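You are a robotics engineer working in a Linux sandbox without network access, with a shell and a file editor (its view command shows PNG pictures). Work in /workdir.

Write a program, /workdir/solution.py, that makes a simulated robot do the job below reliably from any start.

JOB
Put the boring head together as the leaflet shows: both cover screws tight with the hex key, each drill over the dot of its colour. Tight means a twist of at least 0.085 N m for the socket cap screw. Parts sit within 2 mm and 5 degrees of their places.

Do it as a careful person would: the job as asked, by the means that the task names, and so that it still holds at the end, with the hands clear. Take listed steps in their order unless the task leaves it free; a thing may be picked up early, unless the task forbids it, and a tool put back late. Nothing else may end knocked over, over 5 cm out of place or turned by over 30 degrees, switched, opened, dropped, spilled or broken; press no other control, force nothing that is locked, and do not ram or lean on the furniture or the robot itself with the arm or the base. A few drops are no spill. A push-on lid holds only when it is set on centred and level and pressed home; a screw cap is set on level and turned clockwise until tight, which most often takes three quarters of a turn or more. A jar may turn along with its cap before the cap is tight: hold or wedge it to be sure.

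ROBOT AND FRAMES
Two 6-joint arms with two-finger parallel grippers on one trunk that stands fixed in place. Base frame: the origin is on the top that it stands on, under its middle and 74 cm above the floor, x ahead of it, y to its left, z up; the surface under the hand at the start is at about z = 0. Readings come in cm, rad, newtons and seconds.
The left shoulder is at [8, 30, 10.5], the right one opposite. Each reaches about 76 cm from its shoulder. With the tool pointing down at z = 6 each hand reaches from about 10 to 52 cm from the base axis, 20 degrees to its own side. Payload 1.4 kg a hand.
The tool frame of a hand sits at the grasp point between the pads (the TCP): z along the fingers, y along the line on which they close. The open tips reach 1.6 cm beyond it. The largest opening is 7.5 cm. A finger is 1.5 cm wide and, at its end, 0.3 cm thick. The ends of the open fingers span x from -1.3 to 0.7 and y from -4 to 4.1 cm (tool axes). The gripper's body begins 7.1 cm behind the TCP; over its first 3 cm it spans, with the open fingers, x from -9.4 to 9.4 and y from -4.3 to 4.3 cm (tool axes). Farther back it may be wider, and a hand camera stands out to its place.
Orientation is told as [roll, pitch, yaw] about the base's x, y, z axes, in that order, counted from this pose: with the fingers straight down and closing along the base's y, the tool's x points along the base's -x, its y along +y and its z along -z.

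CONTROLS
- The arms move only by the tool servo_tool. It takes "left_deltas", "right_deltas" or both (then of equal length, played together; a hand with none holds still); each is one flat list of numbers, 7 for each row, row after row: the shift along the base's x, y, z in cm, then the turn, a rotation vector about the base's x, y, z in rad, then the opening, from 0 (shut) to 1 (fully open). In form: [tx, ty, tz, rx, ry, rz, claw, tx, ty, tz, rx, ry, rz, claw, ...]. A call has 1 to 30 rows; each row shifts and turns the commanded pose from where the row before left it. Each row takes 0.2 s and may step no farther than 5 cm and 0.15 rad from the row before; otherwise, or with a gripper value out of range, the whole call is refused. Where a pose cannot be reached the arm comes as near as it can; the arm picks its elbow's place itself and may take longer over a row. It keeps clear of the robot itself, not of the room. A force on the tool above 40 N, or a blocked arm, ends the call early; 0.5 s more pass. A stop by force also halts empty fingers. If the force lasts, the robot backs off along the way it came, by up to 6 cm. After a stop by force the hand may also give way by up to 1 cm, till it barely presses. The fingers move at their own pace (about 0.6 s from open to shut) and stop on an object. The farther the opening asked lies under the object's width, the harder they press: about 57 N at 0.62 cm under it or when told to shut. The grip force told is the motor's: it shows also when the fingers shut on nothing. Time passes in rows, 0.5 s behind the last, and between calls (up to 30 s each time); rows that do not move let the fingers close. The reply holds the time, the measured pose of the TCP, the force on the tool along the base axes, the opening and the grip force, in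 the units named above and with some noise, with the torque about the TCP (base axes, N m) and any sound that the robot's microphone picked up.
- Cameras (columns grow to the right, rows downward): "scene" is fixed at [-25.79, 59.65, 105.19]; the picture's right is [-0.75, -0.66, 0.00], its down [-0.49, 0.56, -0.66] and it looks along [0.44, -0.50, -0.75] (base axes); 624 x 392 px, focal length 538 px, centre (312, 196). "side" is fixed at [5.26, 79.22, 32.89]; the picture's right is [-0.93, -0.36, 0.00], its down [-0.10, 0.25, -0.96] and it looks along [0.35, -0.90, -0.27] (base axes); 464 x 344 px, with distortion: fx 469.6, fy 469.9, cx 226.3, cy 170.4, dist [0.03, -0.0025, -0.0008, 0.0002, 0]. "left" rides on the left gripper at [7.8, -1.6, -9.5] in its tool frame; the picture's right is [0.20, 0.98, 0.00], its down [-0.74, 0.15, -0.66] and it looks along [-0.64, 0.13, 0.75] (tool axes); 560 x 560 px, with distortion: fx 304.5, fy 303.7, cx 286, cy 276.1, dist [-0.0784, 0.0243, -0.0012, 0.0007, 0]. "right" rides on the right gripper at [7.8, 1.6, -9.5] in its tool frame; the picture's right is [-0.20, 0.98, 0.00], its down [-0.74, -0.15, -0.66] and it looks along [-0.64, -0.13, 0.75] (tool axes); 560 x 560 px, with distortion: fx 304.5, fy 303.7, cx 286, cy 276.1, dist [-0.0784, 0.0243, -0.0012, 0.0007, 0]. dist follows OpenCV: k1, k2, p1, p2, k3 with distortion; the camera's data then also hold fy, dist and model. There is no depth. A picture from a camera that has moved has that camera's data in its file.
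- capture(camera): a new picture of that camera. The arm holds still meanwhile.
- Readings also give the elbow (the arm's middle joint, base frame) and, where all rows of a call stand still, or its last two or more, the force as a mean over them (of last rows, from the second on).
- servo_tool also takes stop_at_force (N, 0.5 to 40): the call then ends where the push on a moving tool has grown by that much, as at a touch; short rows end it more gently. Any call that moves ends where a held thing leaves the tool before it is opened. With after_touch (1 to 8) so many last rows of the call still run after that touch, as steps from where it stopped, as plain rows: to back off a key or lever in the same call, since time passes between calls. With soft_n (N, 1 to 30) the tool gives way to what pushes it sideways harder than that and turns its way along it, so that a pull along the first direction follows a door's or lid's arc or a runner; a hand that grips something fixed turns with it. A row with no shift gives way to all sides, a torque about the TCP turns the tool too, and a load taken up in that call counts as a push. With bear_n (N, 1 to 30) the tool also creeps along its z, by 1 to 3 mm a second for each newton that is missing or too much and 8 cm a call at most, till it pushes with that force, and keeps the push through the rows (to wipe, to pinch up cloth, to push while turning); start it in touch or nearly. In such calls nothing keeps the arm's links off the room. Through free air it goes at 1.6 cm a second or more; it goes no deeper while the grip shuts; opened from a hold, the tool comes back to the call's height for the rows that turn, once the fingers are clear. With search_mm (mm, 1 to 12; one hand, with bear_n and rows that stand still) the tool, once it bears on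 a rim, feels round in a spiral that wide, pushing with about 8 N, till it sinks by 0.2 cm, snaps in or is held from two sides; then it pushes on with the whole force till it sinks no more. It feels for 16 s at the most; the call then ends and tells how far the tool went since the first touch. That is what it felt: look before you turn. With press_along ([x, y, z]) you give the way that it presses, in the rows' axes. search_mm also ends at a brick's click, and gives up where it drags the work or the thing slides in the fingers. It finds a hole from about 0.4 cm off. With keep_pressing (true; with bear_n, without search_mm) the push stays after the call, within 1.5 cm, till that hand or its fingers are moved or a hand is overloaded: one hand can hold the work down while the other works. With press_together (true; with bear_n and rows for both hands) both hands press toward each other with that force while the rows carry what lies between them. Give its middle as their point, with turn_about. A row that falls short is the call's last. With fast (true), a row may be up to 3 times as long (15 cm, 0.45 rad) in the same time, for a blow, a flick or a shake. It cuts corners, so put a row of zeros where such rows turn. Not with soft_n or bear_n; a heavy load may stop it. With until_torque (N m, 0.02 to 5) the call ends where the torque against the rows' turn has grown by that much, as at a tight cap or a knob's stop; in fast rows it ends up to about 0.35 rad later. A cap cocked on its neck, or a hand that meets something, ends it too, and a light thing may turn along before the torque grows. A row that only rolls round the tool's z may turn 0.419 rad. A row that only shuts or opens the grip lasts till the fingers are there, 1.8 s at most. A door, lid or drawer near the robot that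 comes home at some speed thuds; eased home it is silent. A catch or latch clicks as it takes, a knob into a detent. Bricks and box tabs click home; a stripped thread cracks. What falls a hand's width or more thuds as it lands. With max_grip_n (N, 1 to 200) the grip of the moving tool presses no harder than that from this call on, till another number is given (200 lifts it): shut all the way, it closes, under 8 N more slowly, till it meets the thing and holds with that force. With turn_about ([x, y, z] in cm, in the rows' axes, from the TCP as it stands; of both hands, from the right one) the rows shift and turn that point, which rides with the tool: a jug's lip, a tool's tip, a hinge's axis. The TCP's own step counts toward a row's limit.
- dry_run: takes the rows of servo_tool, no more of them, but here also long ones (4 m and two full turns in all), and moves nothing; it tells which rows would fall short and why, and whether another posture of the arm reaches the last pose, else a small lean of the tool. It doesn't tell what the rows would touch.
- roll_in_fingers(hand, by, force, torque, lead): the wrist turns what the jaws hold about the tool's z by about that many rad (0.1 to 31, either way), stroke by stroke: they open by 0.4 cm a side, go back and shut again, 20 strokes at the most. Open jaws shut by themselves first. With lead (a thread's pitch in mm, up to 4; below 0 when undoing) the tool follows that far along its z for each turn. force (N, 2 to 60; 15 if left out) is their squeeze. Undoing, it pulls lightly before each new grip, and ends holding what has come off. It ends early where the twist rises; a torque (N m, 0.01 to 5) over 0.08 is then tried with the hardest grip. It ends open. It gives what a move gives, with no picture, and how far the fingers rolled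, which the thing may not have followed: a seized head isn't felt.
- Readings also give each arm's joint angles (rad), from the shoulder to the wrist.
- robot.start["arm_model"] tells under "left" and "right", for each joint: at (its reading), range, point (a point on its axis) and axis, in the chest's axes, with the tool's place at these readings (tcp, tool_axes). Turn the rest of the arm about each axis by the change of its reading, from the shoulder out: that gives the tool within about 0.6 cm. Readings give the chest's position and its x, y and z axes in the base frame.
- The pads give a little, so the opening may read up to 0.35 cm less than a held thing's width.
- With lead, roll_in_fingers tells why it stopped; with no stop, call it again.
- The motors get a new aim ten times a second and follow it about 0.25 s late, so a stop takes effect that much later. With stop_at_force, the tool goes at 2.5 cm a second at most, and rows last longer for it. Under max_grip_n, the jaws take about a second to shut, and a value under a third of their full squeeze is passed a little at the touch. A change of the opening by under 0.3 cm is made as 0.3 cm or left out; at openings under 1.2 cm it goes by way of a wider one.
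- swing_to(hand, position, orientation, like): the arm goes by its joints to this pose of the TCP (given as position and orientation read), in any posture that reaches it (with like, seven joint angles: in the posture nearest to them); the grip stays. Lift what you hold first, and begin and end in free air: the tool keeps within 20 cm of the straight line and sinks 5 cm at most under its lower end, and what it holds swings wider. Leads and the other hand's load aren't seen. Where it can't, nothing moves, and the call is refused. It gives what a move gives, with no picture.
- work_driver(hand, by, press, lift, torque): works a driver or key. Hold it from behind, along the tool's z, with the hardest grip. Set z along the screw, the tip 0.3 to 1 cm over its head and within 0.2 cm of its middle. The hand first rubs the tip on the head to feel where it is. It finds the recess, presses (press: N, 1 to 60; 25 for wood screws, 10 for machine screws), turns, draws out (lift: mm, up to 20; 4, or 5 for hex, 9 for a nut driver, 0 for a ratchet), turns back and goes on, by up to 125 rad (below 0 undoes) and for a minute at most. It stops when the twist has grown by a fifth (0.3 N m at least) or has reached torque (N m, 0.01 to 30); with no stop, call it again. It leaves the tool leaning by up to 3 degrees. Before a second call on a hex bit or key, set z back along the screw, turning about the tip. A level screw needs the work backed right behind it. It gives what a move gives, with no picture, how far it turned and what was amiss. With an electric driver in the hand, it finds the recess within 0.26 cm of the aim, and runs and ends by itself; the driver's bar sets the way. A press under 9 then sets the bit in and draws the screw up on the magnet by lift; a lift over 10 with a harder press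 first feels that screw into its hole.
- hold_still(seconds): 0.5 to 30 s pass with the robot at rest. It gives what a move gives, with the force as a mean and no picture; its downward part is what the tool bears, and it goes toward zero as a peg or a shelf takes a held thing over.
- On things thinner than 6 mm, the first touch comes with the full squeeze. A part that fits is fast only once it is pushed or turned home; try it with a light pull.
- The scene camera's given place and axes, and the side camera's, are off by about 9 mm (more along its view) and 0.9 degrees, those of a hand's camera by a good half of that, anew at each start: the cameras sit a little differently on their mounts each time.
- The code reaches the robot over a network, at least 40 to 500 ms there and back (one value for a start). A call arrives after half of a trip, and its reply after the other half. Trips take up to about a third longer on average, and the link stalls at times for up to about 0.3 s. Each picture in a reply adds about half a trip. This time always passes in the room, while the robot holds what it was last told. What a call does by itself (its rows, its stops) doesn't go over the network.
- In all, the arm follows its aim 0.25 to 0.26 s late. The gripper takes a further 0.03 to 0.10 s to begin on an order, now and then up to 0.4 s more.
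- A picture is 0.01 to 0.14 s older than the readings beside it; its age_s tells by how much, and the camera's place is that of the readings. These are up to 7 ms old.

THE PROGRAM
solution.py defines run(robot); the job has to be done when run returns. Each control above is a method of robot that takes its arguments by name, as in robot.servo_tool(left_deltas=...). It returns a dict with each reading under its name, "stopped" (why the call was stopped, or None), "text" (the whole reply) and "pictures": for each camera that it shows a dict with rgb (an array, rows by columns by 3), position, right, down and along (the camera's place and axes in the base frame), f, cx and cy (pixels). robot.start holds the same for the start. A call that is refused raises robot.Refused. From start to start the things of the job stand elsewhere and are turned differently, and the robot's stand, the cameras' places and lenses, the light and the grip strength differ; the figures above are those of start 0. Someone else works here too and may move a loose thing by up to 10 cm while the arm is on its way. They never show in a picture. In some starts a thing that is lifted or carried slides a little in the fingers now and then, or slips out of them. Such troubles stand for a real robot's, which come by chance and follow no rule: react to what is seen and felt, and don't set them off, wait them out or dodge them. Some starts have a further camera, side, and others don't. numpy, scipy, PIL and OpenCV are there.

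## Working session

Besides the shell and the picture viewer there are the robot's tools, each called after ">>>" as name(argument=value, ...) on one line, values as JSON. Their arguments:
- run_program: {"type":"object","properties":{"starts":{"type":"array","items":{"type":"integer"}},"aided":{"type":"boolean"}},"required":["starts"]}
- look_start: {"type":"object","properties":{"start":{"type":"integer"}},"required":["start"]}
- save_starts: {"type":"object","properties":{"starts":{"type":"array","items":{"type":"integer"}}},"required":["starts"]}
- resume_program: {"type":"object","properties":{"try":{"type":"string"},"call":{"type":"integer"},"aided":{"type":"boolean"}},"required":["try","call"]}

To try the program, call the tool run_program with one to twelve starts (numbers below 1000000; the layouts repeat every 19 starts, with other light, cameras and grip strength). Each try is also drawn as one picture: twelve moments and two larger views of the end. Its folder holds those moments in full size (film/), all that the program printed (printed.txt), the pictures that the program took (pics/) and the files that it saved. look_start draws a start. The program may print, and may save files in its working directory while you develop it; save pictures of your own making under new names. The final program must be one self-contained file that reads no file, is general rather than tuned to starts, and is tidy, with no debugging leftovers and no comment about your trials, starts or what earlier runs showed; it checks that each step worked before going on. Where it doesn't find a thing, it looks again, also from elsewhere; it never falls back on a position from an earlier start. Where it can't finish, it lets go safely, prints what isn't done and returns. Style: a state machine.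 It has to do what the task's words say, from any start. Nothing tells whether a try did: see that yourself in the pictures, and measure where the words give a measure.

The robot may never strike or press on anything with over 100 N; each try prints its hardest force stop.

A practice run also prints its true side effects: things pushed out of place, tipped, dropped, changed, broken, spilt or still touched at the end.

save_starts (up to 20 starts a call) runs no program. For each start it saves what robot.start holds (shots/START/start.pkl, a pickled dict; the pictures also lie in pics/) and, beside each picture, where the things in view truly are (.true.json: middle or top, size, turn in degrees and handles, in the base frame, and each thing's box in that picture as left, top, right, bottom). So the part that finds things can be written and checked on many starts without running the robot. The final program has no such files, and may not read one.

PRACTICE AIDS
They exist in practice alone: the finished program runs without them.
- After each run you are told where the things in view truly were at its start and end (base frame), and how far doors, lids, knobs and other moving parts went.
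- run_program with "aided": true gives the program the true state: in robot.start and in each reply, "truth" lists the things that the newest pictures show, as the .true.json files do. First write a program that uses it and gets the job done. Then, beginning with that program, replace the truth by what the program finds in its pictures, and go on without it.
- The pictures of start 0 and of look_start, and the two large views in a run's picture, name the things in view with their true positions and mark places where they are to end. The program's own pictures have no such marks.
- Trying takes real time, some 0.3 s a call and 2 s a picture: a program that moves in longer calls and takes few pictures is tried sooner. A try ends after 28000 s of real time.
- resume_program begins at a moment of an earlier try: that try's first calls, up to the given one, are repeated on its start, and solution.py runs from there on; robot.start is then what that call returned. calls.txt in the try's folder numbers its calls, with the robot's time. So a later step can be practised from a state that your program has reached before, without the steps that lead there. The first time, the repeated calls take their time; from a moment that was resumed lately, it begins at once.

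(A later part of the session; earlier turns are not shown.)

```bash
cd /workdir; cat src/e_hand.py src/f_planning.py
```

```text
# ---------------------------------------------------------------------------
# A hand: its readings, its moves and its camera
# ---------------------------------------------------------------------------

ROWS_PER_CALL = 30


class Trouble(Exception):
    """A step did not go as it should."""


class Hand:
    def __init__(self, robot, name, kit_in_base):
        self.robot, self.name = robot, name
        self.joints, self.ways = None, np.zeros(6)
        self.note(robot.start)
        self.aim = self.joints      # where the arm comes to rest on average, for what it has been told so far
        self.claw = self.width / FULL_OPENING
        self.held, self.grip = None, None       # the part between the fingers, with its pose in the tool frame, and how they hold it
        picture = Picture(robot.start["pictures"][name])
        self.tint, self.mount_freedom, self.mount_fits = picture.tint, spreads(0.4, 0.007), 0
        picture.pose = inv(self.reading) @ picture.pose
        self.calibration = Calibration(inv(kit_in_base) @ SHOULDERS[name], picture.pose)
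        self.find_fingers(picture)

    def note(self, reply):
        self.reply = reply
        roll, pitch, yaw = reply[self.name + "_orientation"]
        self.reading = shift_by(reply[self.name + "_position"]) @ rz(yaw) @ ry(pitch) @ rx(roll) @ DOWN
        joints = inverse(inv(SHOULDERS[self.name]) @ self.reading)
        if self.joints is not None:
            self.ways = np.clip(self.ways + (joints - self.joints) / 0.004, -1, 1)
        self.joints = joints
        self.width = reply[self.name + "_gripper_width"]

    @property
    def pose(self):
        return self.calibration.tool(self.joints, self.ways)

    @property
    def is_calibrated(self):
        return len(self.calibration.sights) >= 3

    @property
    def has_lost_hold(self):
        return self.held is not None and self.width < self.grip.width / 2

    def send(self, steps, **options):
        rows = np.c_[steps, np.full(len(steps), self.claw)]
        self.note(self.robot.servo_tool(**{self.name + "_deltas": rows.ravel().tolist()}, **options))
        if self.reply["stopped"]:
            self.aim = self.joints
        if self.has_lost_hold:
            raise Trouble(f"the {self.held.kind.name} slipped out of the {self.name} hand")
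        return self.reply["stopped"]

    def drive(self, path, step=3.5, turn=0.12, touching=False, **options):
        """Moves through a dense path of joint angles. Tells why it stopped, if it did.

        Each move ends a little off by chance, so a short one only counts in part toward where the arm is aimed.
        """
        path = np.vstack([self.aim, path])
        poses = forward(path)
        steps = difference(poses[1:], poses[:-1])
        progress = np.r_[0, np.cumsum(np.maximum(norm(steps[:, :3]) / step, norm(steps[:, 3:]) / turn) + 1e-9)]
        marks = np.linspace(0, progress[-1], math.ceil(progress[-1]) + 1)
        poses = forward(np.array([np.interp(marks, progress, column) for column in path.T]).T)
        steps = difference(poses[1:], poses[:-1])
        for first in range(0, len(steps), ROWS_PER_CALL):
            if self.send(steps[first:first + ROWS_PER_CALL], **options):
                return self.reply["stopped"]
        trust = 0 if touching else np.interp(abs(path[-1] - path[0]).max(), (0.02, 0.5), (0.35, 1))
        self.aim = path[-1] + trust * (self.joints - path[-1])
        return None

    def joints_for(self, T):
        """The joint angles for a tool pose, which leans outward, about the foot of a held part, if the arm can't reach it otherwise."""
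        outward = apply(rz(self.calibration.joints(T)[0]), (0, -1, 0))
        pivot = (T @ self.held.pose if self.held else T)[:3, 3]
        options = self.calibration.joints(twisted(T, np.linspace(0, 0.3, 31)[:, None] * np.r_[0, 0, 0, outward], pivot), self.ways)
        margins = np.minimum(joint_margin(options), 0.03)
        if margins.max() < -0.02:
            raise Trouble(f"the {self.name} arm is at the end of its reach")
        return options[np.argmax(margins - np.linspace(0, 0.03, 31))]

    def slide(self, target, step=2.0, **options):
        """Moves the tool along a straight line."""
        start = self.calibration.tool(self.aim, self.ways)
        poses = twisted(start, np.linspace(0, 1, 9)[1:, None] * difference(target, start), start[:3, 3])
        return self.drive([self.joints_for(T) for T in poses], step, **options)

    def move_to(self, target, **options):
        if self.slide(target, **options):
            raise Trouble(f"the {self.name} hand was stopped")

    def settle(self, target, tolerance, tries=4):
        """Corrects the tool's pose until the TCP, or the foot of the held part, is where the target puts it."""
        target, point = self.calibration.tool(self.joints_for(target), self.ways), self.held.pose if self.held else np.eye(4)
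        for _ in range(tries):
            gap = difference(target @ point, self.pose @ point)
            if norm(gap[:3] * (1, 1, 0.6)) < tolerance and norm(gap[3:]) < 0.02:
                return
            self.move_to(target)

    def rise(self, height):
        self.move_to(shift(z=height) @ self.pose)

    def open_to(self, width):
        self.claw = min(width / FULL_OPENING, 1.0)
        self.send(np.zeros((1, 6)))

    def balls(self, width=None):
        """Balls that cover the hand and what it holds, in the tool frame."""
        balls = gripper_balls(self.width if width is None else width, self.calibration.mount)
        if self.held and width is None:
            points = apply(self.held.pose, self.held.kind.shape.outline[::3])
            balls = np.vstack([balls, np.c_[points, np.zeros(len(points))]])
        return balls

    def find_fingers(self, picture):
        """Refines the camera's place on the hand from the outline of the fingers."""
        sigmas = (16, 8, 4, 2, 1) if self.mount_fits == 0 else (2, 1)
        fit = fit_edges(FingerOutline(self.width), np.eye(4), self.mount_freedom, picture.eye, [picture], sigmas=sigmas)
        if fit.support > 0.6:
            picture.pose = self.calibration.mount = inv(fit.pose) @ picture.pose
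            self.mount_freedom = np.linalg.cholesky(fit.covariance + spreads(0.003, 0.0002) ** 2)
            self.mount_fits += 1

    def capture(self):
        """A new picture, with its pose in the tool frame."""
        picture = Picture(self.robot.capture(camera=self.name)["pictures"][self.name], self.tint)
        self.tint, picture.pose = picture.tint, self.calibration.mount
        if self.mount_fits < 6 and not self.held:
            self.find_fingers(picture)
        hide_behind_gripper(picture, self.width)
        return picture


# ---------------------------------------------------------------------------
# Planning: ways through the room, and grasps that serve at both ends of a carry
# ---------------------------------------------------------------------------

BERTH = 2.0             # kept from everything on the way, where the two ends allow it
JOINT_RESERVE = 0.07
CARRY_COST = 2.5


def clearance(room, hand, joints, balls, limit=BERTH):
    """How far, up to a limit, the hand and its wrist stay from everything in the room, for rows of joint angles."""
    tools, small = hand.calibration.tool(joints), balls[:, 3] < 1
    large = np.concatenate([apply(tools, balls[~small, :3]), apply(hand.calibration.wrist(joints), WRIST_BALLS[:, :3])], -2)
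    radii = np.r_[balls[~small, 3], WRIST_BALLS[:, 3]]
    return np.minimum((room.distance(apply(tools, balls[small, :3]), limit + 0.5) - balls[small, 3]).min(-1),
                      (room.distance(large, limit + radii.max()) - radii).min(-1))


def sweep(joints):
    """How far the hand has gone at each point of a path of joint angles."""
    corners = apply(forward(joints), [(0, 0, 2), (8, 0, -10), (-9, 0, -6)])
    return np.r_[0, np.cumsum(norm(np.diff(corners, axis=0)).max(1))]


def densify(corners, spacing=0.8):
    legs = [np.linspace(a, b, math.ceil(sweep(np.linspace(a, b, 5))[-1] / spacing) + 1)[1:] for a, b in zip(corners, corners[1:])]
    return np.vstack([corners[0]] + legs)


def raised(joints, height):
    """Joint angles with the tool higher up, leaning outward as far as the arm needs for it."""
    T = shift(z=height) @ forward(joints)
    outward = apply(rz(joints[0]), (0, -1, 0))
    options = inverse(twisted(T, np.linspace(0, 0.6, 13)[:, None] * np.r_[0, 0, 0, outward], T[:3, 3]))
    good = np.flatnonzero(joint_margin(options) > min(JOINT_RESERVE, joint_margin(joints) - 1e-6))
    return options[good[0]] if len(good) else joints - (0, height / 45, 0, 0, 0, 0)


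def find_route(room, hand, goal):
    """A path of joint angles from where the hand is to a goal, as short as a good berth allows."""
    start, balls = hand.aim, hand.balls()
    ends = clearance(room, hand, np.array([start, goal]), balls)
    heights = (0, 2, 4, 7, 11)
    options = [[start, raised(start, a), raised(goal, b), goal] for a in heights for b in heights]
    options += [[start, raised(start, a), raised((start + goal) / 2, b), raised(goal, a), goal] for a in heights[1:] for b in (8, 14, 20)]
    random = np.random.default_rng(0)
    for _ in range(60):
        via = raised((start + goal) / 2, 8) + random.normal(0, 0.3, 6)
        options.append([start, raised(start, random.choice(heights)), via.clip(JOINTS_LOW + 0.1, JOINTS_HIGH - 0.1),
                        raised(goal, random.choice(heights)), goal])
    best, best_cost = None, math.inf
    for k, corners in enumerate(options):
        if best is not None and k >= len(options) - 60 and best_cost < 1.5 * sweep(best)[-1]:
            break
        if sweep(np.array(corners))[-1] > best_cost:
            continue
        path = densify(corners)
        gone = sweep(path)
        if gone[-1] < best_cost:
            clear = clearance(room, hand, path, balls)
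            wanted = np.minimum(BERTH, np.minimum(ends[0] + 0.35 * gone, ends[1] + 0.35 * (gone[-1] - gone)))
            cost = gone[-1] + 25 * np.maximum(wanted - clear, 0).sum()
            if cost < best_cost and (clear > np.minimum(wanted - 0.25, wanted / 2)).all():
                best, best_cost = path, cost
    if best is None:
        raise Trouble(f"the {hand.name} hand finds no clear way")
    return best


@dataclass(eq=False)
class Grasp:
    """A hand with a grip, and the poses in the tool frame that a part may have in it."""
    hand: Hand
    grip: Grip
    holds: np.ndarray

    def costs(self, room, kind, poses, least=0.02):
        """The cost of taking or leaving a part with each hold at each pose; infinite where the arm can't or the hand would touch."""
        hand, tools = self.hand, poses @ inv(self.holds)[:, None]
        joints = hand.calibration.joints(shift(z=np.linspace(0, 3.2, 3))[:, None, None] @ tools)
        margin = joint_margin(joints).min(0)
        balls = hand.balls(self.grip.opening)
        lowest = (apply(tools, balls[::5, :3])[..., 2] - balls[::5, 3]).min(-1)
        good = (margin > JOINT_RESERVE + least / 2) & (tools[..., 2, 2] < -0.3) & (lowest > least)
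        costs = np.full(margin.shape, np.inf)
        if good.any():
            joints, room = joints[:, good], Shape(room.solids + kind.shape.placed(poses[0]))
            clear = clearance(room, hand, joints[0], balls, 0.6)
            clear[clear > least] = np.minimum(clear[clear > least], clearance(room, hand, joints[1:, clear > least], balls, 0.6).min(0))
            cost = (5 * np.maximum(0.3 - margin[good], 0) + 3 * np.maximum(0.5 - clear, 0) + np.arccos(-tools[good][:, 2, 2]) ** 2
                    + 0.3 * joints[0, :, 4] ** 2 + 0.1 * joints[0, :, 5] ** 2)
            costs[good] = np.where(clear > least, cost, np.inf)
        return costs


@dataclass(eq=False)
class Station:
    """The poses that a part may have at a place, and a function from a grasp to its costs there by hold and pose."""
    poses: np.ndarray
    depth: float
    costs: Callable


@dataclass(eq=False)
class Carry:
    """A hand takes a part at one pose and leaves it at a place, with the part's pose in the tool frame in between."""
    hand: Hand = None
    grip: Grip = None
    hold: np.ndarray = None
    take: np.ndarray = None
    put: Place = None
    cost: float = math.inf


def cost_of(chain):
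    return sum(carry.cost for carry in chain)


class Planner:
    """Plans the carries of a part, which lies on the bench or is in a hand. With whim, it tries other holds than the best."""

    def __init__(self, room, hands, part, stopovers, whim=0.0):
        self.room, self.kind, self.whim = room, part.kind, whim
        self.grasps = [Grasp(hand, grip, grip.holds) for grip in part.kind.grips for hand in hands]
        self.stopovers = [self.station(place) for place in stopovers]
        self.start = self.station(Place(part.pose))
        for hand in hands:
            if hand.held is part:
                self.grasps.append(Grasp(hand, hand.grip, part.pose[None]))
                self.start = Station(np.eye(4)[None], 0, lambda grasp: np.array([[0 if grasp is self.grasps[-1] else np.inf]]))

    def station(self, place):
        poses = self.kind.spins(place.pose)

        def costs(grasp):
            plain = grasp.costs(self.room, self.kind, poses)
            return plain + self.whim * np.random.default_rng(round(100 * self.whim)).random(plain.shape)

        return Station(poses, place.depth, cache(costs))

    def carry(self, start, end):
        best = Carry()
        for grasp in self.grasps:
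            if grasp.grip.cost + CARRY_COST < best.cost and np.isfinite(start.costs(grasp)).any():
                first, second = start.costs(grasp), end.costs(grasp)
                totals = first.min(1) + second.min(1) + grasp.grip.cost + CARRY_COST
                k = totals.argmin()
                if totals[k] < best.cost:
                    best = Carry(grasp.hand, grasp.grip, grasp.holds[k], start.poses[first[k].argmin()],
                                 Place(end.poses[second[k].argmin()], end.depth), totals[k])
        return best

    def to(self, goal):
        """The cheapest chain of carries to a station, by way of one or two stopovers if that is better."""
        best = [self.carry(self.start, goal)]
        if cost_of(best) > 2 * CARRY_COST + 1:
            inward = [(stop, self.carry(self.start, stop)) for stop in self.stopovers]
            inward = [(stop, carry) for stop, carry in inward if carry.cost < math.inf]
            best = min([best] + [[carry, self.carry(stop, goal)] for stop, carry in inward], key=cost_of)
            if inward and cost_of(best) > 3 * CARRY_COST + 6:
                outward = [(stop, self.carry(stop, goal)) for stop in self.stopovers]
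                best = min([best] + [[first, self.carry(a, b), last] for a, first in inward for b, last in outward if last.cost < math.inf],
                           key=cost_of)
        return best

    def aside(self):
        """The cheapest carry to any stopover."""
        return [min([Carry()] + [self.carry(self.start, stop) for stop in self.stopovers], key=lambda carry: carry.cost)]
```

```bash
cd /workdir; cat src/g_bench.py
```

```text
# ---------------------------------------------------------------------------
# The bench: what is known of the things on it, kept up to date from every picture
# ---------------------------------------------------------------------------

SEARCH_X, SEARCH_Y = (-28.0, 24.0), (-54.0, 52.0)
PARKED = {"left": np.array([1.15, -0.1, 1.75, 1.1, 0.0, 0.0]), "right": np.array([-1.15, -0.1, 1.75, 1.1, 0.0, 0.0])}
LOOKOUTS = ((13, 17, 0.0), (20, 20, 0.25), (29, 19, 0.35), (27, 15, 0.0), (38, 15, 0.25), (46, 15, 0.45))   # reach, height and lean of the tool


def is_searched(places):
    """Whether places lie on the part of the table around the mat, and not behind the leaflet."""
    x, y = places[..., 0], places[..., 1]
    return (x > SEARCH_X[0]) & (x < np.where(abs(y) < 24, 17, SEARCH_X[1])) & (y > SEARCH_Y[0]) & (y < SEARCH_Y[1])


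def locate_kit(data):
    """The kit's frame in the base frame, from a picture of a fixed camera, or None."""
    picture, cell, materials = Picture(data), 0.5, (MAT, WOOD, GREEN)
    ground = np.moveaxis(np.mgrid[-25:100:cell, -90:90:cell, 1.5:2], 0, -1)[:, :, 0]
    pixels = picture.project(ground)
    seen = np.dstack([(picture.rate(pixels, m) > 0.3) & picture.shows(pixels, 0) for m in materials]).astype(np.float32)
    plan = np.moveaxis(np.mgrid[-24:24:cell, -50:50:cell, -999:-998], 0, -1)[:, :, 0]
    expected = KIT.materials[KIT.cast(1000 * UP, unit(plan.reshape(-1, 3)))[1]].reshape(plan.shape[:2])
    template = np.dstack([np.where(expected == m, 3.0 if m == GREEN else 1.0, -0.7) for m in materials]).astype(np.float32)
    middle, best = (plan.shape[1] / 2, plan.shape[0] / 2), (-math.inf, None)
    for yaw in np.arange(-0.45, 0.46, 0.05):
        turned = cv2.warpAffine(template, cv2.getRotationMatrix2D(middle, math.degrees(yaw), 1), plan.shape[1::-1])
        _, score, _, (col, row) = cv2.minMaxLoc(cv2.matchTemplate(seen, turned, cv2.TM_CCORR))
        best = max(best, (score, shift(*(ground[row, col] - plan[0, 0])[:2]) @ rz(yaw)), key=lambda pair: pair[0])
    T = best[1]
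    fit = fit_edges(KIT, T, spreads((1, 1, 0.6), (0.01, 0.01, 0.03)), T[:3, 3], [picture], COVER.shape.placed(T @ COVER_STRIPS), (5, 3, 2, 1))
    return shift(*fit.pose[:2, 3]) @ rz(yaw_of(fit.pose)) if fit.support > 0.3 else None


def kit_slides(pivot):
    """The twists about a pivot by which a push may slide the kit, as columns."""
    return np.array([(0.3, 0, 0, 0, 0, 0), (0, 0.3, 0, 0, 0, 0), 0.008 * np.r_[np.cross(UP, pivot), UP]]).T


def at_rest(kind, T, spread):
    """The pose of rest that a part near the pose T is in, and the twists about its middle by which it may differ from that."""
    tilt, heading, middle = tilt_of(T), heading_of(T), apply(T, kind.middle)
    for place in kind.places:
        gap = difference(T, kind.aligned(place.pose, T))
        if norm(gap[:2]) < 0.4 and -0.8 < gap[2] < place.depth - 0.2 and norm(gap[3:]) < 0.15:
            return shift(z=gap[2]) @ kind.aligned(place.pose, T), spreads((0.05, 0.05, 0.2), 0.015)
    for socket in kind.sockets:
        if kind is KEY and tilt < 0.25 and norm(socket.pose[:3, 3] - T[:3, 3]) < 0.8:
            freedom = spreads(0.02, (0.05, 0.05, 0.1))
            freedom[:3] += np.cross(freedom[3:].T, kind.middle - 0.6 * UP).T
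            return shift_by(socket.pose[:3, 3] + 0.6 * (UP - T[:3, 2]) - T[:3, 3]) @ T, freedom
        if kind.is_round and tilt < 0.2 and norm(apply(socket.pose, kind.middle) - middle) < 0.45:
            return socket.pose, spreads((0.08, 0.08, 0.03), 0.025)
    for level in (0, MAT_TOP):
        rest = kind.resting(min(kind.tilts, key=lambda t: abs(t - tilt)), heading, (*middle[:2], level))
        if kind.is_round and angle(rest[:3, 2], T[:3, 2]) < 0.2 and abs(apply(rest, kind.middle)[2] - middle[2]) < 0.3:
            return rest, spreads((spread, spread, 0.02), (0.01, 0.01, 0.6 * spread), rz(heading))
    return T, spreads((spread, spread, 0.15), (0.02, 0.02, 0.08) if kind is COVER else (0.1, 0.12, 0.2), rz(heading))


def fit_resting(kind, T, spread, picture, others, sigmas):
    guess, freedom = at_rest(kind, T, spread)
    return fit_edges(kind.shape, guess, freedom, apply(guess, kind.middle), [picture], others, sigmas)


class Spotter:
    """Finds parts in a picture where the known things don't explain its colours."""

    def __init__(self, picture, fixtures, parts):
        self.picture, self.known = picture, fixtures + parts
        self.tops = Shape([solid for solid in self.known if not solid[0] and solid[3] != UNKNOWN])
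        backdrop = picture.likelihood[[MAT, WOOD, WHITE]].max(0) + 0.03
        self.evidence = {m: np.log((picture.likelihood[m] + 0.03) / backdrop).clip(-0.4 if m in (STEEL, HOLE) else -1.5, 1.5)
                         for m in (BRASS, RED, BLACK, YELLOW, STEEL, HOLE)}
        self.free = np.ones(picture.sight.shape, np.uint8)
        for solid in fixtures:
            if solid[3] == WOOD and solid[2].max() < BACKDROP_SIZE:
                self.paint(Shape([solid]).outline, 0)
                self.paint(Shape([solid]).outline * (1, 1, 0) + UP * (solid[1][2, 3] + solid[2][2]), 1, 0)
        self.cover_up([solid for solid in self.known if solid[3] not in (MAT, WOOD, UNKNOWN)])
        self.free[picture.sight < FAR] = 0

    def paint(self, points, value, rim=4):
        points = points[apply(inv(self.picture.pose), points)[:, 2] > 1]
        if len(points):
            hull = cv2.convexHull(np.rint(self.picture.project(points)).astype(np.int32))
            cv2.fillConvexPoly(self.free, hull, value)
            cv2.polylines(self.free, [hull], True, 0, max(rim, 1))

    def cover_up(self, solids):
        for solid in solids:
            self.paint(Shape([solid]).outline, 0)

    def blobs(self, colour):
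        """The middles and masks of the unexplained patches of a colour on the bench, the largest first."""
        mask = (self.evidence[colour] > 0.9) & (self.picture.likelihood[colour] > 0.15) & (self.free > 0)
        _, labels, stats, centres = cv2.connectedComponentsWithStats(cv2.morphologyEx(mask.astype(np.uint8), cv2.MORPH_CLOSE, np.ones((3, 3))))
        places = self.picture.on_plane(centres[1:], 3.5)
        distances = norm(places - self.picture.eye)
        areas = stats[1:, cv2.CC_STAT_AREA] * (distances / self.picture.f) ** 2
        good = (areas > 0.25) & (areas < 30) & (distances < 55) & is_searched(places)
        return [(centres[k + 1], labels == k + 1) for k in np.argsort(-areas * good)[:12] if good[k]]

    def guesses(self, kind, pixel):
        """The poses at rest in which a part would show its colour at a pixel."""
        for tilt in kind.tilts:
            upright = kind.resting(tilt, 0, (0, 0, 0))
            place = self.picture.on_plane(pixel, apply(upright, kind.mark)[2] + MAT_TOP)
            for level in set(self.tops.heights(place + 0.7 * np.vstack([np.eye(3)[:2], -np.eye(3)[:2]])).round(1)):
                for heading in np.arange(0, 2 * math.pi, math.pi / 8) if 0 < tilt < math.pi else (0.0,):
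                    mark = apply(rz(heading) @ upright, kind.mark)
                    yield shift_by(self.picture.on_plane(pixel, mark[2] + level) - mark) @ rz(heading) @ upright
        for socket in kind.sockets * (kind is KEY):
            mark = apply(socket.pose, kind.mark)
            if norm(self.picture.on_plane(pixel, mark[2]) - mark) < 3:
                yield from socket.pose @ rz(np.arange(0, math.pi, math.pi / 12))

    def rate(self, kind, T, play):
        """How much of the picture a part explains at the best of a few small shifts, and that pose.

        It is 0 unless the part shows its colour and what is around it doesn't.
        """
        picture, shape = self.picture, Shape(kind.shape.placed(T))
        pixels = picture.project(apply(T, kind.shape.outline))
        if picture.shows(pixels, FAR / 2).mean() < 0.8:
            return 0.0, T
        spacing = max(1.2, math.sqrt(np.prod(np.ptp(pixels, axis=0)) / 400))
        low, high = pixels.min(0) - 4 * spacing, pixels.max(0) + 4 * spacing
        grid = np.moveaxis(np.mgrid[low[0]:high[0]:spacing, low[1]:high[1]:spacing], 0, -1)
        materials = shape.materials[shape.cast(picture.eye, picture.rays(grid.reshape(-1, 2)))[1]].reshape(grid.shape[:2])
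        inside = (materials != UNKNOWN).astype(np.uint8)
        around = grid[cv2.dilate(inside, np.ones((7, 7))) > cv2.dilate(inside, np.ones((3, 3)))]
        grid, materials = grid[inside > 0], materials[inside > 0]
        shifts = np.mgrid[-3:4, -3:4, 0:1].reshape(3, -1).T * play / 3
        moves = picture.project(apply(T, kind.middle) + shifts) - picture.project(apply(T, kind.middle))
        votes = np.zeros((len(moves), len(grid)))
        for material in set(materials):
            where = picture.index(grid[materials == material] + moves[:, None])
            votes[:, materials == material] = self.evidence[material][where] * self.free[where]
        best, where = votes.sum(1).argmax(), picture.index(around + moves[votes.sum(1).argmax()])
        shown = votes[best, materials == kind.colour].sum() > 0.45 * (materials == kind.colour).sum()
        alone = (self.evidence[kind.colour][where] > 0.3)[self.free[where] > 0].sum() < 0.2 * self.free[where].sum()
        return shown * alone * votes[best].sum() * spacing ** 2, shift_by(shifts[best]) @ T

    def confirm(self, rated, spread):
        """The part whose edges and colours fit best, out of rows of score, pose and kind; or None."""
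        best, best_merit = None, 0
        top = sorted(rated, key=lambda row: -row[0])[:4]
        for score, T, kind in top:
            if score > 0.75 * top[0][0] > 0:
                fit = fit_resting(kind, T, spread, self.picture, self.known, (3, 1.5, 1))
                merit = fit.support * score * (1.15 if abs(tilt_of(fit.pose) - kind.tilts[0]) < 0.3 else 1)
                has_room = spread < 0.2 or kind is KEY or Shape(self.known).distance(apply(fit.pose, kind.shape.outline), 1).min() > -0.25
                is_clear = fit.is_good and fit.count >= 20 and fit.support > (0.68 if kind.colour == BLACK else 0.58)     # shadows are black too
                if is_clear and fit.strain < 4 and has_room and merit > best_merit:
                    best, best_merit = Part(kind, fit.pose), merit
        if best:
            best.update(best.pose, norm(best.middle - self.picture.eye))
            self.known = self.known + best.solids
            self.cover_up(best.solids)
        return best

    def parts(self):
        kinds = [kind for kind in KINDS if kind.is_round]
        found = [self.confirm([(*self.rate(kind, socket.pose, 0.15), kind)], 0.1) for kind in kinds for socket in kind.sockets
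                 if norm(socket.pose[:3, 3] - self.picture.eye) < 50
                 and abs(Shape(self.known).distance(apply(socket.pose, kind.middle + UP * 0.7), 1)) > 0.5]
        for colour in (BRASS, YELLOW, RED, BLACK):
            for pixel, patch in self.blobs(colour):
                if self.free[patch].mean() > 0.5:
                    found.append(self.confirm([(*self.rate(kind, T, 0.3 * kind.grips[0].width + 0.2), kind) for kind in KINDS if kind.colour == colour
                                               for T in self.guesses(kind, pixel)], 0.25))
        return [part for part in found if part]


class Bench:
    def __init__(self, robot, kit_in_base):
        self.hands = [Hand(robot, name, kit_in_base) for name in ("left", "right")]
        self.fixtures = KIT.solids + LEAFLET + Shape(ROBOT_FEET).placed(inv(kit_in_base))
        self.parts = [Part(COVER, COVER_STRIPS)]
        self.midway = inv(kit_in_base)[1, 3]    # the y between the two arms
        self.redness = np.zeros(len(DOTS))
        self.surveyed = False
        self.sample = Picture(robot.start["pictures"]["left"])      # stands for pictures that are not taken yet
        self.sample.pose = self.hands[0].calibration.mount
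        hide_behind_gripper(self.sample, FULL_OPENING)
        self.cells = np.mgrid[SEARCH_X[0]:SEARCH_X[1]:2, SEARCH_Y[0]:SEARCH_Y[1]:2].reshape(2, -1).T
        self.cells = np.c_[self.cells, Shape(KIT.solids + self.solids()).heights(self.cells) + 0.4]
        self.unseen = np.zeros(len(self.cells))     # how much it is worth to look at each cell
        self.suspect_everywhere()

    @property
    def holder(self):
        return next((hand for hand in self.hands if hand.held), None)

    def loose(self, kind):
        return [part for part in self.parts if part.kind is kind and not part.place]

    def seated(self, place):
        return next((part for part in self.parts if part.place is place), None)

    def lacks(self, kind):
        parts = self.parts + [hand.held for hand in self.hands if hand.held]
        return sum(part.kind is kind for part in parts) < kind.count

    def is_fast(self, part):
        """Whether a seated part is kept in its place by its thread or by later parts."""
        later = {SPINDLE: COVER, COVER: SCREW}.get(part.kind)
        return part.tight or (part.place and any(other.kind is later and other.place for other in self.parts))

    def in_the_way(self, kind, place):
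        """The loose parts that lie where a part has to go down into a place."""
        points = apply(shift(z=np.linspace(0, place.depth + 1, 5)) @ place.pose, kind.shape.outline)
        return [part for part in self.parts if not part.place and Shape(part.solids).distance(points, 1).min() < 0.15]

    def solids(self, without=()):
        return [solid for part in self.parts if part not in without for solid in part.solids]

    def room(self, without=()):
        """Everything that a hand has to keep off. Loose parts get a skin, as they tip over at a touch."""
        solids = self.fixtures + ([] if self.surveyed else [box((-20, 17), (-45, 45), (0, 10.5), UNKNOWN)])
        for part in self.parts:
            if part not in without:
                solids += [(is_round, frame, size + (0 if part.place else 0.25), material)
                           for is_round, frame, size, material in part.solids if size.min() > 0.02]
        return Shape(solids)

    def stopovers(self, part):
        """Places at which a part can be left for a while: free sockets, and free spots of the mat."""
        kind, others = part.kind, Shape(self.solids([part]))
        for socket in kind.sockets:
            if others.distance(socket.pose[:3, 3] + UP * 1.5, 1) > 0.9:
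                for yaw in np.arange(0, math.pi, math.pi / 6) if kind is KEY else (0,):
                    yield Place(socket.pose @ rz(yaw), socket.depth)
        for spot, space in self.free_spots(part, self.midway + np.array([-16, -8, 0, 8, 16])):
            for tilt in kind.stopover_tilts * (space > 2.5):
                for heading in np.arange(0, 2 * math.pi, math.pi / 4) if tilt else (0,):
                    yield Place(kind.resting(tilt, heading, spot))

    def free_spots(self, part, ys):
        """For each y, a spot near it on the near half of the mat that has room for a part, and how much room that is."""
        spots = np.mgrid[MAT_X[0] + 3:0, MAT_Y[0] + 3:MAT_Y[1] - 3, 2:3].reshape(3, -1).T
        things = Shape([solid for solid in self.room([part]).solids if solid[2].max() < 30])
        space = things.distance(spots, 8)
        for y in ys:
            best = (np.minimum(space, 4.5 if part.kind.is_round else 8) - 0.15 * abs(spots[:, 1] - y)).argmax()
            yield (*spots[best, :2], MAT_TOP), float(space[best])

    def travel(self, hand, goal):
        """Takes a hand to joint angles by a clear way, after parking the other one."""
        for other in self.hands:
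            if other is not hand:
                self.park(other)
        self.follow(hand, find_route(self.room(), hand, goal))

    def park(self, hand):
        if abs(hand.joints - PARKED[hand.name]).max() > 0.15:
            self.follow(hand, find_route(self.room(), hand, PARKED[hand.name]))

    def follow(self, hand, path):
        """The last stretch is a call of its own where it leads close to things: it starts from where the arm truly got."""
        gone = sweep(path)
        tight = clearance(self.room(), hand, path[-1:], hand.balls())[0] < BERTH
        for leg in np.split(path[1:], [np.searchsorted(gone[1:], gone[-1] - 3.5)] if tight else []):
            if len(leg) and hand.drive(leg):
                raise Trouble(f"the {hand.name} hand met something on its way")

    def look(self, hand, is_touching=False):
        """Takes a picture and finds the camera's pose from the kit. An arm that touches something bends, so nothing is learnt from it."""
        picture, calibration = hand.capture(), hand.calibration
        expected = picture.pose = hand.pose @ calibration.mount
        covariance = calibration.uncertainty(hand.joints, hand.ways) + is_touching * spreads(0.05, 0.003) ** 2
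        doubt = math.sqrt(np.trace(covariance[3:, 3:])) * picture.f
        others = self.fixtures[len(KIT.solids):] + self.solids()
        if hand.held:
            others += hand.held.kind.shape.placed(hand.pose @ hand.held.pose)
        if doubt > 6:
            T = fit_colours(KIT, np.eye(4), np.linalg.cholesky(covariance), picture.eye, picture, others)
            picture.pose = inv(T) @ picture.pose
        freedom = 2.5 * np.linalg.cholesky(covariance)
        fit = fit_edges(KIT, np.eye(4), freedom, picture.eye, [picture], others, (6, 3, 2, 1) if doubt > 2 else (2.5, 1.5, 1))
        if fit.support < 0.65 and fit.count > 200 and doubt <= 6:
            slid = fit_edges(KIT, np.eye(4), np.c_[freedom, 3 * kit_slides(picture.eye)], picture.eye, [picture], others, (16, 8, 4, 2, 1))
            fit = slid if slid.support > fit.support + 0.1 else fit
        picture.trusted = doubt < 4 and fit.count <= 200
        if fit.support > 0.55 and fit.count > (300 if doubt > 6 else 60):
            picture.pose, picture.trusted = inv(fit.pose) @ picture.pose, True
            if not is_touching:
                self.follow_kit(difference(picture.pose, expected), covariance + fit.covariance, picture.eye)
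                calibration.learn(hand.joints, hand.ways, picture.pose, fit.covariance)
        else:
            picture.pose = expected
        return picture

    def follow_kit(self, gap, covariance, eye):
        """The kit lies loose on the table. Where a slide of it explains a camera's gap from its expected pose, both arms are told."""
        slides = kit_slides(eye)
        weighted = slides.T @ inv(covariance)
        amounts = np.linalg.solve(weighted @ slides + np.eye(3), weighted @ gap)
        if amounts @ weighted @ gap > 15:
            for hand in self.hands:
                hand.calibration.carry_over(twisted(np.eye(4), slides @ amounts, eye))

    def take_stock(self, picture, in_hand=()):
        """Follows the parts that a picture should show, forgets those that are gone and adds new ones."""
        if not picture.trusted:
            return
        fixtures, doubted = self.fixtures + list(in_hand), {}
        for part in [part for part in self.parts if not self.is_fast(part)]:
            distance = norm(part.middle - picture.eye)
            fit = fit_resting(part.kind, part.pose, 0.4, picture, fixtures + self.solids([part]), (4, 2, 1))
            if part.place:
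                part.doubts = part.doubts + 1 if fit.is_bad and distance < 25 else part.doubts * (not fit.is_good)
                if part.doubts >= 3:
                    part.place, doubted[part] = None, False
            elif fit.is_good and distance < max(part.seen_from * 1.1, 20):
                part.update(fit.pose, distance)
            elif fit.count >= 20 and not fit.is_good:
                doubted[part] = fit.is_bad and distance < 40
        sure = [solid for part in self.parts if part not in doubted or part.kind is COVER for solid in part.solids]
        for found in Spotter(picture, fixtures, sure).parts():
            same = [part for part in doubted if part.kind.colour == found.kind.colour and norm(part.middle - found.middle) < 2.2]
            if all(doubted[part] or found.seen_from < 1.3 * part.seen_from for part in same):
                doubted.update((part, True) for part in same)
                self.parts.append(found)
        for part in [part for part, gone in doubted.items() if gone]:
            self.parts.remove(part)
            self.suspect(part.middle)
        scene = Shape(fixtures + self.solids())
        clear = self.in_sight(picture, scene, self.cells)
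        framed = picture.shows(picture.project(self.cells), FAR / 2)
        self.unseen *= 1 - np.where(clear, 0.85, 0.3 * framed) * self.view_quality(picture, self.cells)
        clear = self.in_sight(picture, scene, DOTS) & (unit(picture.eye - DOTS)[:, 0] < -0.25)
        pixels = picture.project(DOTS[clear])
        self.redness[clear] += picture.rate(pixels, RED) - picture.rate(pixels, BLACK)

    def suspect(self, place):
        """Makes the cells around a place worth a look again, as a part has got away from there."""
        self.unseen = np.maximum(self.unseen, 3 * np.exp(-norm(self.cells[:, :2] - place[:2]) / 7) * is_searched(self.cells))

    def suspect_everywhere(self):
        off_mat = np.maximum(abs(self.cells[:, :2] - (0, np.mean(MAT_Y))) - (MAT_X[1], np.ptp(MAT_Y) / 2), 0)
        self.unseen = np.maximum(self.unseen, np.exp(-norm(off_mat) / 4) * is_searched(self.cells) * np.where(self.cells[:, 2] > 1.5, 0.4, 1))

    @staticmethod
    def in_sight(picture, scene, points):
        distance = norm(points - picture.eye)
        return picture.shows(picture.project(points), distance) & (scene.cast(picture.eye, unit(points - picture.eye))[0] > distance - 0.1)

    @staticmethod
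    def view_quality(picture, points):
        toward = picture.eye - points
        return np.interp(norm(toward), (35, 55), (1, 0)) * np.interp(unit(toward)[:, 2], (0.35, 0.6), (0, 1))

    def best_lookout(self, hands):
        """The gain, the hand and the joint angles of the view that shows most of what is still unseen, for the least travel."""
        room, sample, best = self.room(), self.sample, (-1.0, None, None)
        cells, unseen = self.cells[self.unseen > 0.01], self.unseen[self.unseen > 0.01]
        for hand in hands:
            poses = np.array([rz(azimuth) @ shift(reach, 0, height - 10.5) @ ry(-lean) @ rz(roll) @ DOWN for reach, height, lean in LOOKOUTS
                              for azimuth in np.arange(-1.2, 1.21, 0.3) for roll in (-0.7, 0, 0.7)])
            joints = inverse(poses)
            joints = joints[(joint_margin(joints) > JOINT_RESERVE) & (clearance(room, hand, joints, hand.balls()) >= BERTH - 0.2)]
            for q, T in zip(joints, hand.calibration.tool(joints)):
                sample.pose = T @ hand.calibration.mount
                gain = unseen @ (self.view_quality(sample, cells) * sample.shows(sample.project(cells), FAR / 2))
                best = max(best, (gain * (abs(q - hand.joints).max() > 0.2) / (3 + abs(q - hand.joints).max()), hand, q), key=lambda row: row[0])
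        return best
```

```bash
cd /workdir; cat src/h_carrying.py src/i_key.py
```

```text
# ---------------------------------------------------------------------------
# Taking a part up and setting it down
# ---------------------------------------------------------------------------

# Where a part is tried around a hole, one after another: along and across the camera's view, which shows the latter better
TRIALS = [(0.0, 0.0)] * 3 + [(1.3 * r * math.cos(2.4 * k), 0.9 * r * math.sin(2.4 * k)) for k, r in enumerate(np.linspace(0.06, 0.2, 12))]
STRETCH = 0.8       # how far a part is sent below where it is: that makes the push when it is stopped
ARM_GIVE = 0.15     # how much too low it then reads


def trial_offset(hand, number):
    view = (hand.pose @ hand.calibration.mount)[:3, 2]
    return apply(rz(math.atan2(view[1], view[0])), (*TRIALS[number % len(TRIALS)], 0))[:2]


def find_held(bench, hand, picture):
    """Refits the held part to a picture. Tells whether it is still between the fingers."""
    kind, tool = hand.held.kind, picture.pose @ inv(hand.calibration.mount)
    guess, others = tool @ hand.held.pose, bench.fixtures + bench.solids()
    pivot, downward = apply(guess, UP * hand.grip.height), np.r_[UP - tool[:3, 1] * tool[2, 1], 0, 0, 0]
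    firm = fit_edges(kind.shape, guess, spreads(0.025, 0.008, tool), pivot, [picture], others, (2, 1))
    slid = fit_edges(kind.shape, guess, np.c_[spreads((0.07, 0.04, 0.07), (0.012, 0.15, 0.012), tool), 0.4 * downward], pivot,
                     [picture], others, (12, 6, 3, 1.5, 1))
    fit = firm if firm.support > slid.support - 0.12 and firm.strain < 5 else slid
    if fit.support > 0.45:
        hand.held.pose = inv(tool) @ fit.pose
    return fit.support > 0.45


def look_at_held(bench, hand):
    """Tells how far the held part's foot has moved in the fingers since the last look."""
    before, picture = hand.held.pose, bench.look(hand)
    if not find_held(bench, hand, picture):
        raise Trouble(f"the {hand.held.kind.name} is not as it should be in the {hand.name} hand")
    return norm(hand.held.pose[:3, 3] - before[:3, 3])


def range_by_touch(bench, hand, height):
    """A picture shows the ray on which the held part's foot is; that it bears on a top of known height tells where on that ray."""
    picture = bench.look(hand, is_touching=True)
    if picture.trusted and find_held(bench, hand, picture):
        tool = picture.pose @ inv(hand.calibration.mount)
        foot = apply(tool, hand.held.pose[:3, 3])
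        error = (foot - picture.eye) * (height - foot[2]) / (foot[2] - picture.eye[2])
        if norm(error) < 0.45:
            hand.held.pose = inv(tool) @ shift_by(error) @ tool @ hand.held.pose


def take_up(bench, part, carry):
    hand, grip, kind = carry.hand, carry.grip, part.kind

    def tool(height):
        return shift(z=height) @ kind.aligned(part.pose, carry.take) @ inv(carry.hold)

    def check():
        before = part.middle
        bench.take_stock(bench.look(hand))
        if part not in bench.parts or part.place or norm(part.middle - before) > 1.0:
            raise Trouble(f"the {kind.name} is not as it was")
        if np.isinf(Grasp(hand, grip, carry.hold[None]).costs(bench.room([part]), kind, kind.aligned(part.pose, carry.take)[None], -0.12)):
            raise Trouble(f"there is no room for the fingers at the {kind.name}")

    hand.open_to(grip.opening)
    bench.travel(hand, hand.joints_for(tool(kind.lift)))
    check()
    hand.settle(tool(kind.lift), 0.25, tries=2)
    hand.move_to(tool(0.3))
    check()
    hand.settle(tool(0), 0.1, tries=3)
    hold = inv(hand.pose) @ kind.aligned(part.pose, carry.take)
    hand.open_to(0)
    bench.parts.remove(part)
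    if not -0.4 < hand.width - grip.width < 0.25:
        trouble = Trouble(f"the fingers closed to {hand.width:.2f} cm on the {kind.name}")
        hand.open_to(grip.opening)
        bench.suspect(part.middle)
        raise trouble
    pinched = apply(hold, UP * grip.height)     # the fingers centre the part and turn it square to their faces
    hold = twisted(hold, np.r_[0, -pinched[1], 0, rotvec(turn_onto(hold[:3, :3] @ carry.hold[1, :3], np.eye(3)[1]))], pinched)
    hand.held, hand.grip = Part(kind, hold), grip
    hand.rise(kind.lift)
    look_at_held(bench, hand)


def bring_over(bench, hand, place):
    """Brings the held part to just over a place, or over the mouth of its hole."""
    def tool(height):
        return shift(z=height) @ place.pose @ inv(hand.held.pose)

    kind = hand.held.kind
    bench.travel(hand, hand.joints_for(tool(max(kind.lift, place.depth + 0.8))))
    look_at_held(bench, hand)
    if np.isinf(Grasp(hand, hand.grip, hand.held.pose[None]).costs(bench.room(), kind, place.pose[None], -0.12)):
        raise Trouble(f"the {kind.name} has slid in the fingers")
    hand.settle(tool(max(kind.lift, place.depth + 0.8)), 0.25, tries=2)
    hand.move_to(tool(place.depth + 0.4))
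    look_at_held(bench, hand)


class Insertion:
    """Puts the held part into a hole by touch. Positions count from the part's place."""

    def __init__(self, bench, hand, place):
        self.bench, self.hand, self.place = bench, hand, place
        self.spot = np.zeros(2)
        self.home = min(place.depth / 2, 0.45)      # a part that is stopped below this height is home

    def tool(self, height):
        return shift(*self.spot, height) @ self.place.pose @ inv(self.hand.held.pose)

    @property
    def position(self):
        return (self.hand.pose @ self.hand.held.pose)[:3, 3] - self.place.pose[:3, 3]

    def run(self):
        """Dips the part at the hole's mouth, here and there, till it sinks in and goes home."""
        hand, depth = self.hand, self.place.depth
        for number in range(len(TRIALS)):
            self.spot = trial_offset(hand, number)
            hand.move_to(self.tool(depth + 0.3))
            if number % 4 == 2:
                look_at_held(self.bench, hand)
            hand.settle(self.tool(depth + 0.3), 0.1, tries=1)
            height = self.sink()
            for wiggle in range(5):
                if self.home <= height < depth - 0.5:
                    hand.move_to(self.tool(height), touching=True)
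                    self.spot = self.position[:2] + 0.1 * np.array([math.cos(2.5 * wiggle), math.sin(2.5 * wiggle)])
                    height = self.sink()
            hand.move_to(self.tool(self.position[2] - 0.2), touching=True)
            if height < self.home:
                return
            if number % 4 == 0 and height >= depth - 0.5:
                range_by_touch(self.bench, hand, self.place.pose[2, 3] + depth)
        hand.move_to(self.tool(depth + 0.5))
        raise Trouble(f"the {hand.held.kind.name} does not go in")

    def sink(self):
        """Lowers the part stretch by stretch till it is stopped, and tells at what height."""
        while True:
            before = self.position[2]
            self.hand.move_to(self.tool(max(before - STRETCH, -STRETCH)), step=0.4, touching=True)
            if self.position[2] > before - 0.35:
                return self.position[2] + ARM_GIVE


def set_down(hand, place):
    hand.move_to(shift(z=-0.2) @ place.pose @ inv(hand.held.pose), step=0.3, touching=True)


def let_go(bench, hand):
    """Opens the fingers, withdraws and looks at the part that was left."""
    part = Part(hand.held.kind, hand.pose @ hand.held.pose)
    hand.held = None
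    hand.open_to(hand.grip.opening)
    bench.parts.append(part)
    hand.rise(part.kind.lift)
    bench.take_stock(bench.look(hand))


def lay_down(bench, hand):
    """Lowers a part, however it sits in the fingers, till it meets a free spot of the mat, and lets go of it there."""
    kind = hand.held.kind
    spot, _ = next(bench.free_spots(hand.held, [bench.midway + (14 if hand.name == "left" else -14)]))
    over = shift(*spot[:2], MAT_TOP + kind.length + 4) @ rz(math.pi / 2 * (kind is COVER)) @ DOWN
    options = hand.calibration.joints(over @ rz(np.array([0, math.pi])))
    bench.travel(hand, options[joint_margin(options).argmax()])
    over = hand.pose
    for depth in np.arange(0.5, over[2, 3] - MAT_TOP - 1.8, 0.5):
        if hand.slide(shift(z=-depth) @ over, touching=True) or hand.pose[2, 3] > over[2, 3] - depth + 0.3:
            break
    hand.held = None
    hand.open_to(FULL_OPENING if kind is COVER else hand.grip.opening + 1.5)
    hand.rise(kind.lift)
    bench.suspect(over[:3, 3])
    bench.take_stock(bench.look(hand))


# ---------------------------------------------------------------------------
# Driving a screw with the key
# ---------------------------------------------------------------------------

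SIXTH_TURN = math.pi / 3
SOCKET_DEPTH = 0.37
KEY_PRESS = 0.8         # how far below the head's top the key's tip is sent
STIFF_TWIST = 0.12      # N m: a stroke stops when the twist has grown by this much
FINAL_TWIST = 0.32      # N m as read, of which the wrist's friction makes up to 0.1


def longest_stroke(hand, hold, centre):
    """The key's spin at the start of the longest stroke that an arm can make over a screw, and that stroke."""
    spins = np.arange(48) * SIXTH_TURN / 8
    poses = shift(*centre, np.array([4.8, 6.4]))[:, None] @ rz(spins) @ inv(hold)
    margins = joint_margin(hand.calibration.joints(poses)).min(0)
    for sixths in (3, 2):
        worst = np.min([np.roll(margins, k) for k in range(8 * sixths + 1)], 0)
        if worst.max() > 0.04:
            return spins[worst.argmax()], sixths * SIXTH_TURN
    return 0.0, 0.0


def driving_station(place):
    """The station of the key over a screw: it needs a grip on the handle and an arm that can make a good stroke."""
    def costs(grasp):
        strokes = [longest_stroke(grasp.hand, hold, place.pose[:2, 3])[1] * (grasp.grip is HANDLE_GRIP) for hold in grasp.holds]
        return np.array([[4 * (math.pi / stroke - 1) if stroke else np.inf] * 2 for stroke in strokes])

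    return Station(KEY.spins(place.pose), 0, cache(costs))


class Driver:
    """Turns a screw home stroke by stroke, drawing the key out of the socket for each way back."""

    def __init__(self, bench, hand, screw):
        self.bench, self.hand, self.screw = bench, hand, screw
        self.centre = screw.place.pose[:2, 3]
        self.top = screw.pose[2, 3] + SCREW.length      # of the head, as the key's tip reads on it
        self.start, self.stroke = longest_stroke(hand, hand.held.pose, self.centre)
        self.spin, self.misses, self.strokes = self.start, 0, 0

    def tool(self, place, height, spin):
        return shift(*place, height) @ rz(spin) @ inv(self.hand.held.pose)

    @property
    def tip(self):
        return (self.hand.pose @ self.hand.held.pose)[:3, 3]

    @property
    def engaged(self):
        return -0.55 < self.tip[2] - self.top < -0.22 and norm(self.tip[:2] - self.centre) < 0.35

    def turn(self, place, height, spin, **options):
        path = [self.hand.joints_for(T) for T in self.tool(place, height, np.linspace(self.spin, spin, 20)[1:])]
        stopped, self.spin = self.hand.drive(path, turn=0.14, touching=True, **options), spin
        if stopped:
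            self.spin += math.remainder(yaw_of(self.hand.pose @ self.hand.held.pose) - spin, 2 * math.pi)
        return stopped

    def dip(self, place):
        self.hand.settle(self.tool(place, self.top + 0.4, self.spin), 0.06, tries=3)
        self.hand.move_to(self.tool(place, self.top - KEY_PRESS, self.spin), step=0.4, touching=True)

    def draw_out(self):
        self.hand.move_to(self.tool(self.centre, self.top + 0.6, self.spin))

    def measure_screw(self):
        """Takes the screw's height from a picture, as its axis is known. Tells whether it showed well enough."""
        bench, hand, screw = self.bench, self.hand, self.screw
        picture = bench.look(hand)
        others = bench.fixtures + bench.solids([screw]) + KEY.shape.placed(hand.pose @ hand.held.pose)
        guess = shift(z=(TIGHT_SCREW_FOOT - screw.place.pose[2, 3]) / 2) @ screw.place.pose
        fit = fit_edges(SCREW.shape, guess, spreads((0.02, 0.02, 0.3), 0.005), guess[:3, 3], [picture], others, (4, 2, 1))
        if picture.trusted and fit.is_good:
            screw.pose = fit.pose
        return picture.trusted and fit.is_good

    def approach(self):
        self.bench.travel(self.hand, self.hand.joints_for(self.tool(self.centre, self.top + 2.0, self.start)))
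        look_at_held(self.bench, self.hand)
        self.feel_top()

    def feel_top(self):
        """Touches the head beside its socket, which tells how high it reads, and where the key's tip truly is."""
        self.hand.move_to(self.tool(self.centre, self.top + 2.0, self.spin))
        is_measured = self.measure_screw()
        self.dip(self.centre + (0.3, 0))
        if is_measured:
            range_by_touch(self.bench, self.hand, self.screw.pose[2, 3] + SCREW.length)
        self.top = self.tip[2]
        self.draw_out()

    def make_stroke(self):
        """Tells whether the stroke ended on a rise of the twist."""
        if look_at_held(self.bench, self.hand) > 0.2 or self.misses % 4 == 3:
            self.feel_top()
        place = self.centre + trial_offset(self.hand, self.misses)
        self.dip(place)
        landed = self.tip[:2]
        stiff = self.turn(place, self.top - KEY_PRESS, self.start - SIXTH_TURN, until_torque=STIFF_TWIST)
        if not self.engaged:
            self.misses += 1
            return False
        self.centre = self.centre + (landed - self.centre) * (0.5 if self.strokes else 1)
        self.misses, self.strokes = 0, self.strokes + 1
        if not stiff:
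            stiff = self.turn(self.centre, self.top - KEY_PRESS, self.start - self.stroke, until_torque=STIFF_TWIST)
        if self.engaged:
            self.top = self.tip[2] + SOCKET_DEPTH
        return bool(stiff)

    def pull_tight(self):
        """Turns on in small steps. Tells whether the twist got as high as it should within the stroke."""
        self.hand.move_to(self.tool(self.centre, self.top - KEY_PRESS, self.spin), touching=True)
        twists = [0.0]
        while min(twists[-2:]) < FINAL_TWIST:
            if self.spin - 0.08 < self.start - self.stroke or self.turn(self.centre, self.top - KEY_PRESS, self.spin - 0.08):
                return False
            twists.append(self.hand.reply[self.hand.name + "_torque"][2])
        return self.engaged

    def ease_off(self):
        """Lets the arm's twist go, so that the key comes out of the socket freely."""
        self.turn(self.centre, self.tip[2], self.spin + 0.1)

    def go_back(self):
        self.draw_out()
        self.turn(self.centre, self.top + 0.6, self.start)

    def check_seated(self):
        """Lifts the key off and makes sure that the screw's head does not stand proud of the cover."""
        self.draw_out()
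        self.hand.rise(1.5)
        if self.measure_screw() and self.screw.pose[2, 3] > TIGHT_SCREW_FOOT + 0.2:
            raise Trouble("the screw is stiff before it is home")
        self.screw.tight = True
```

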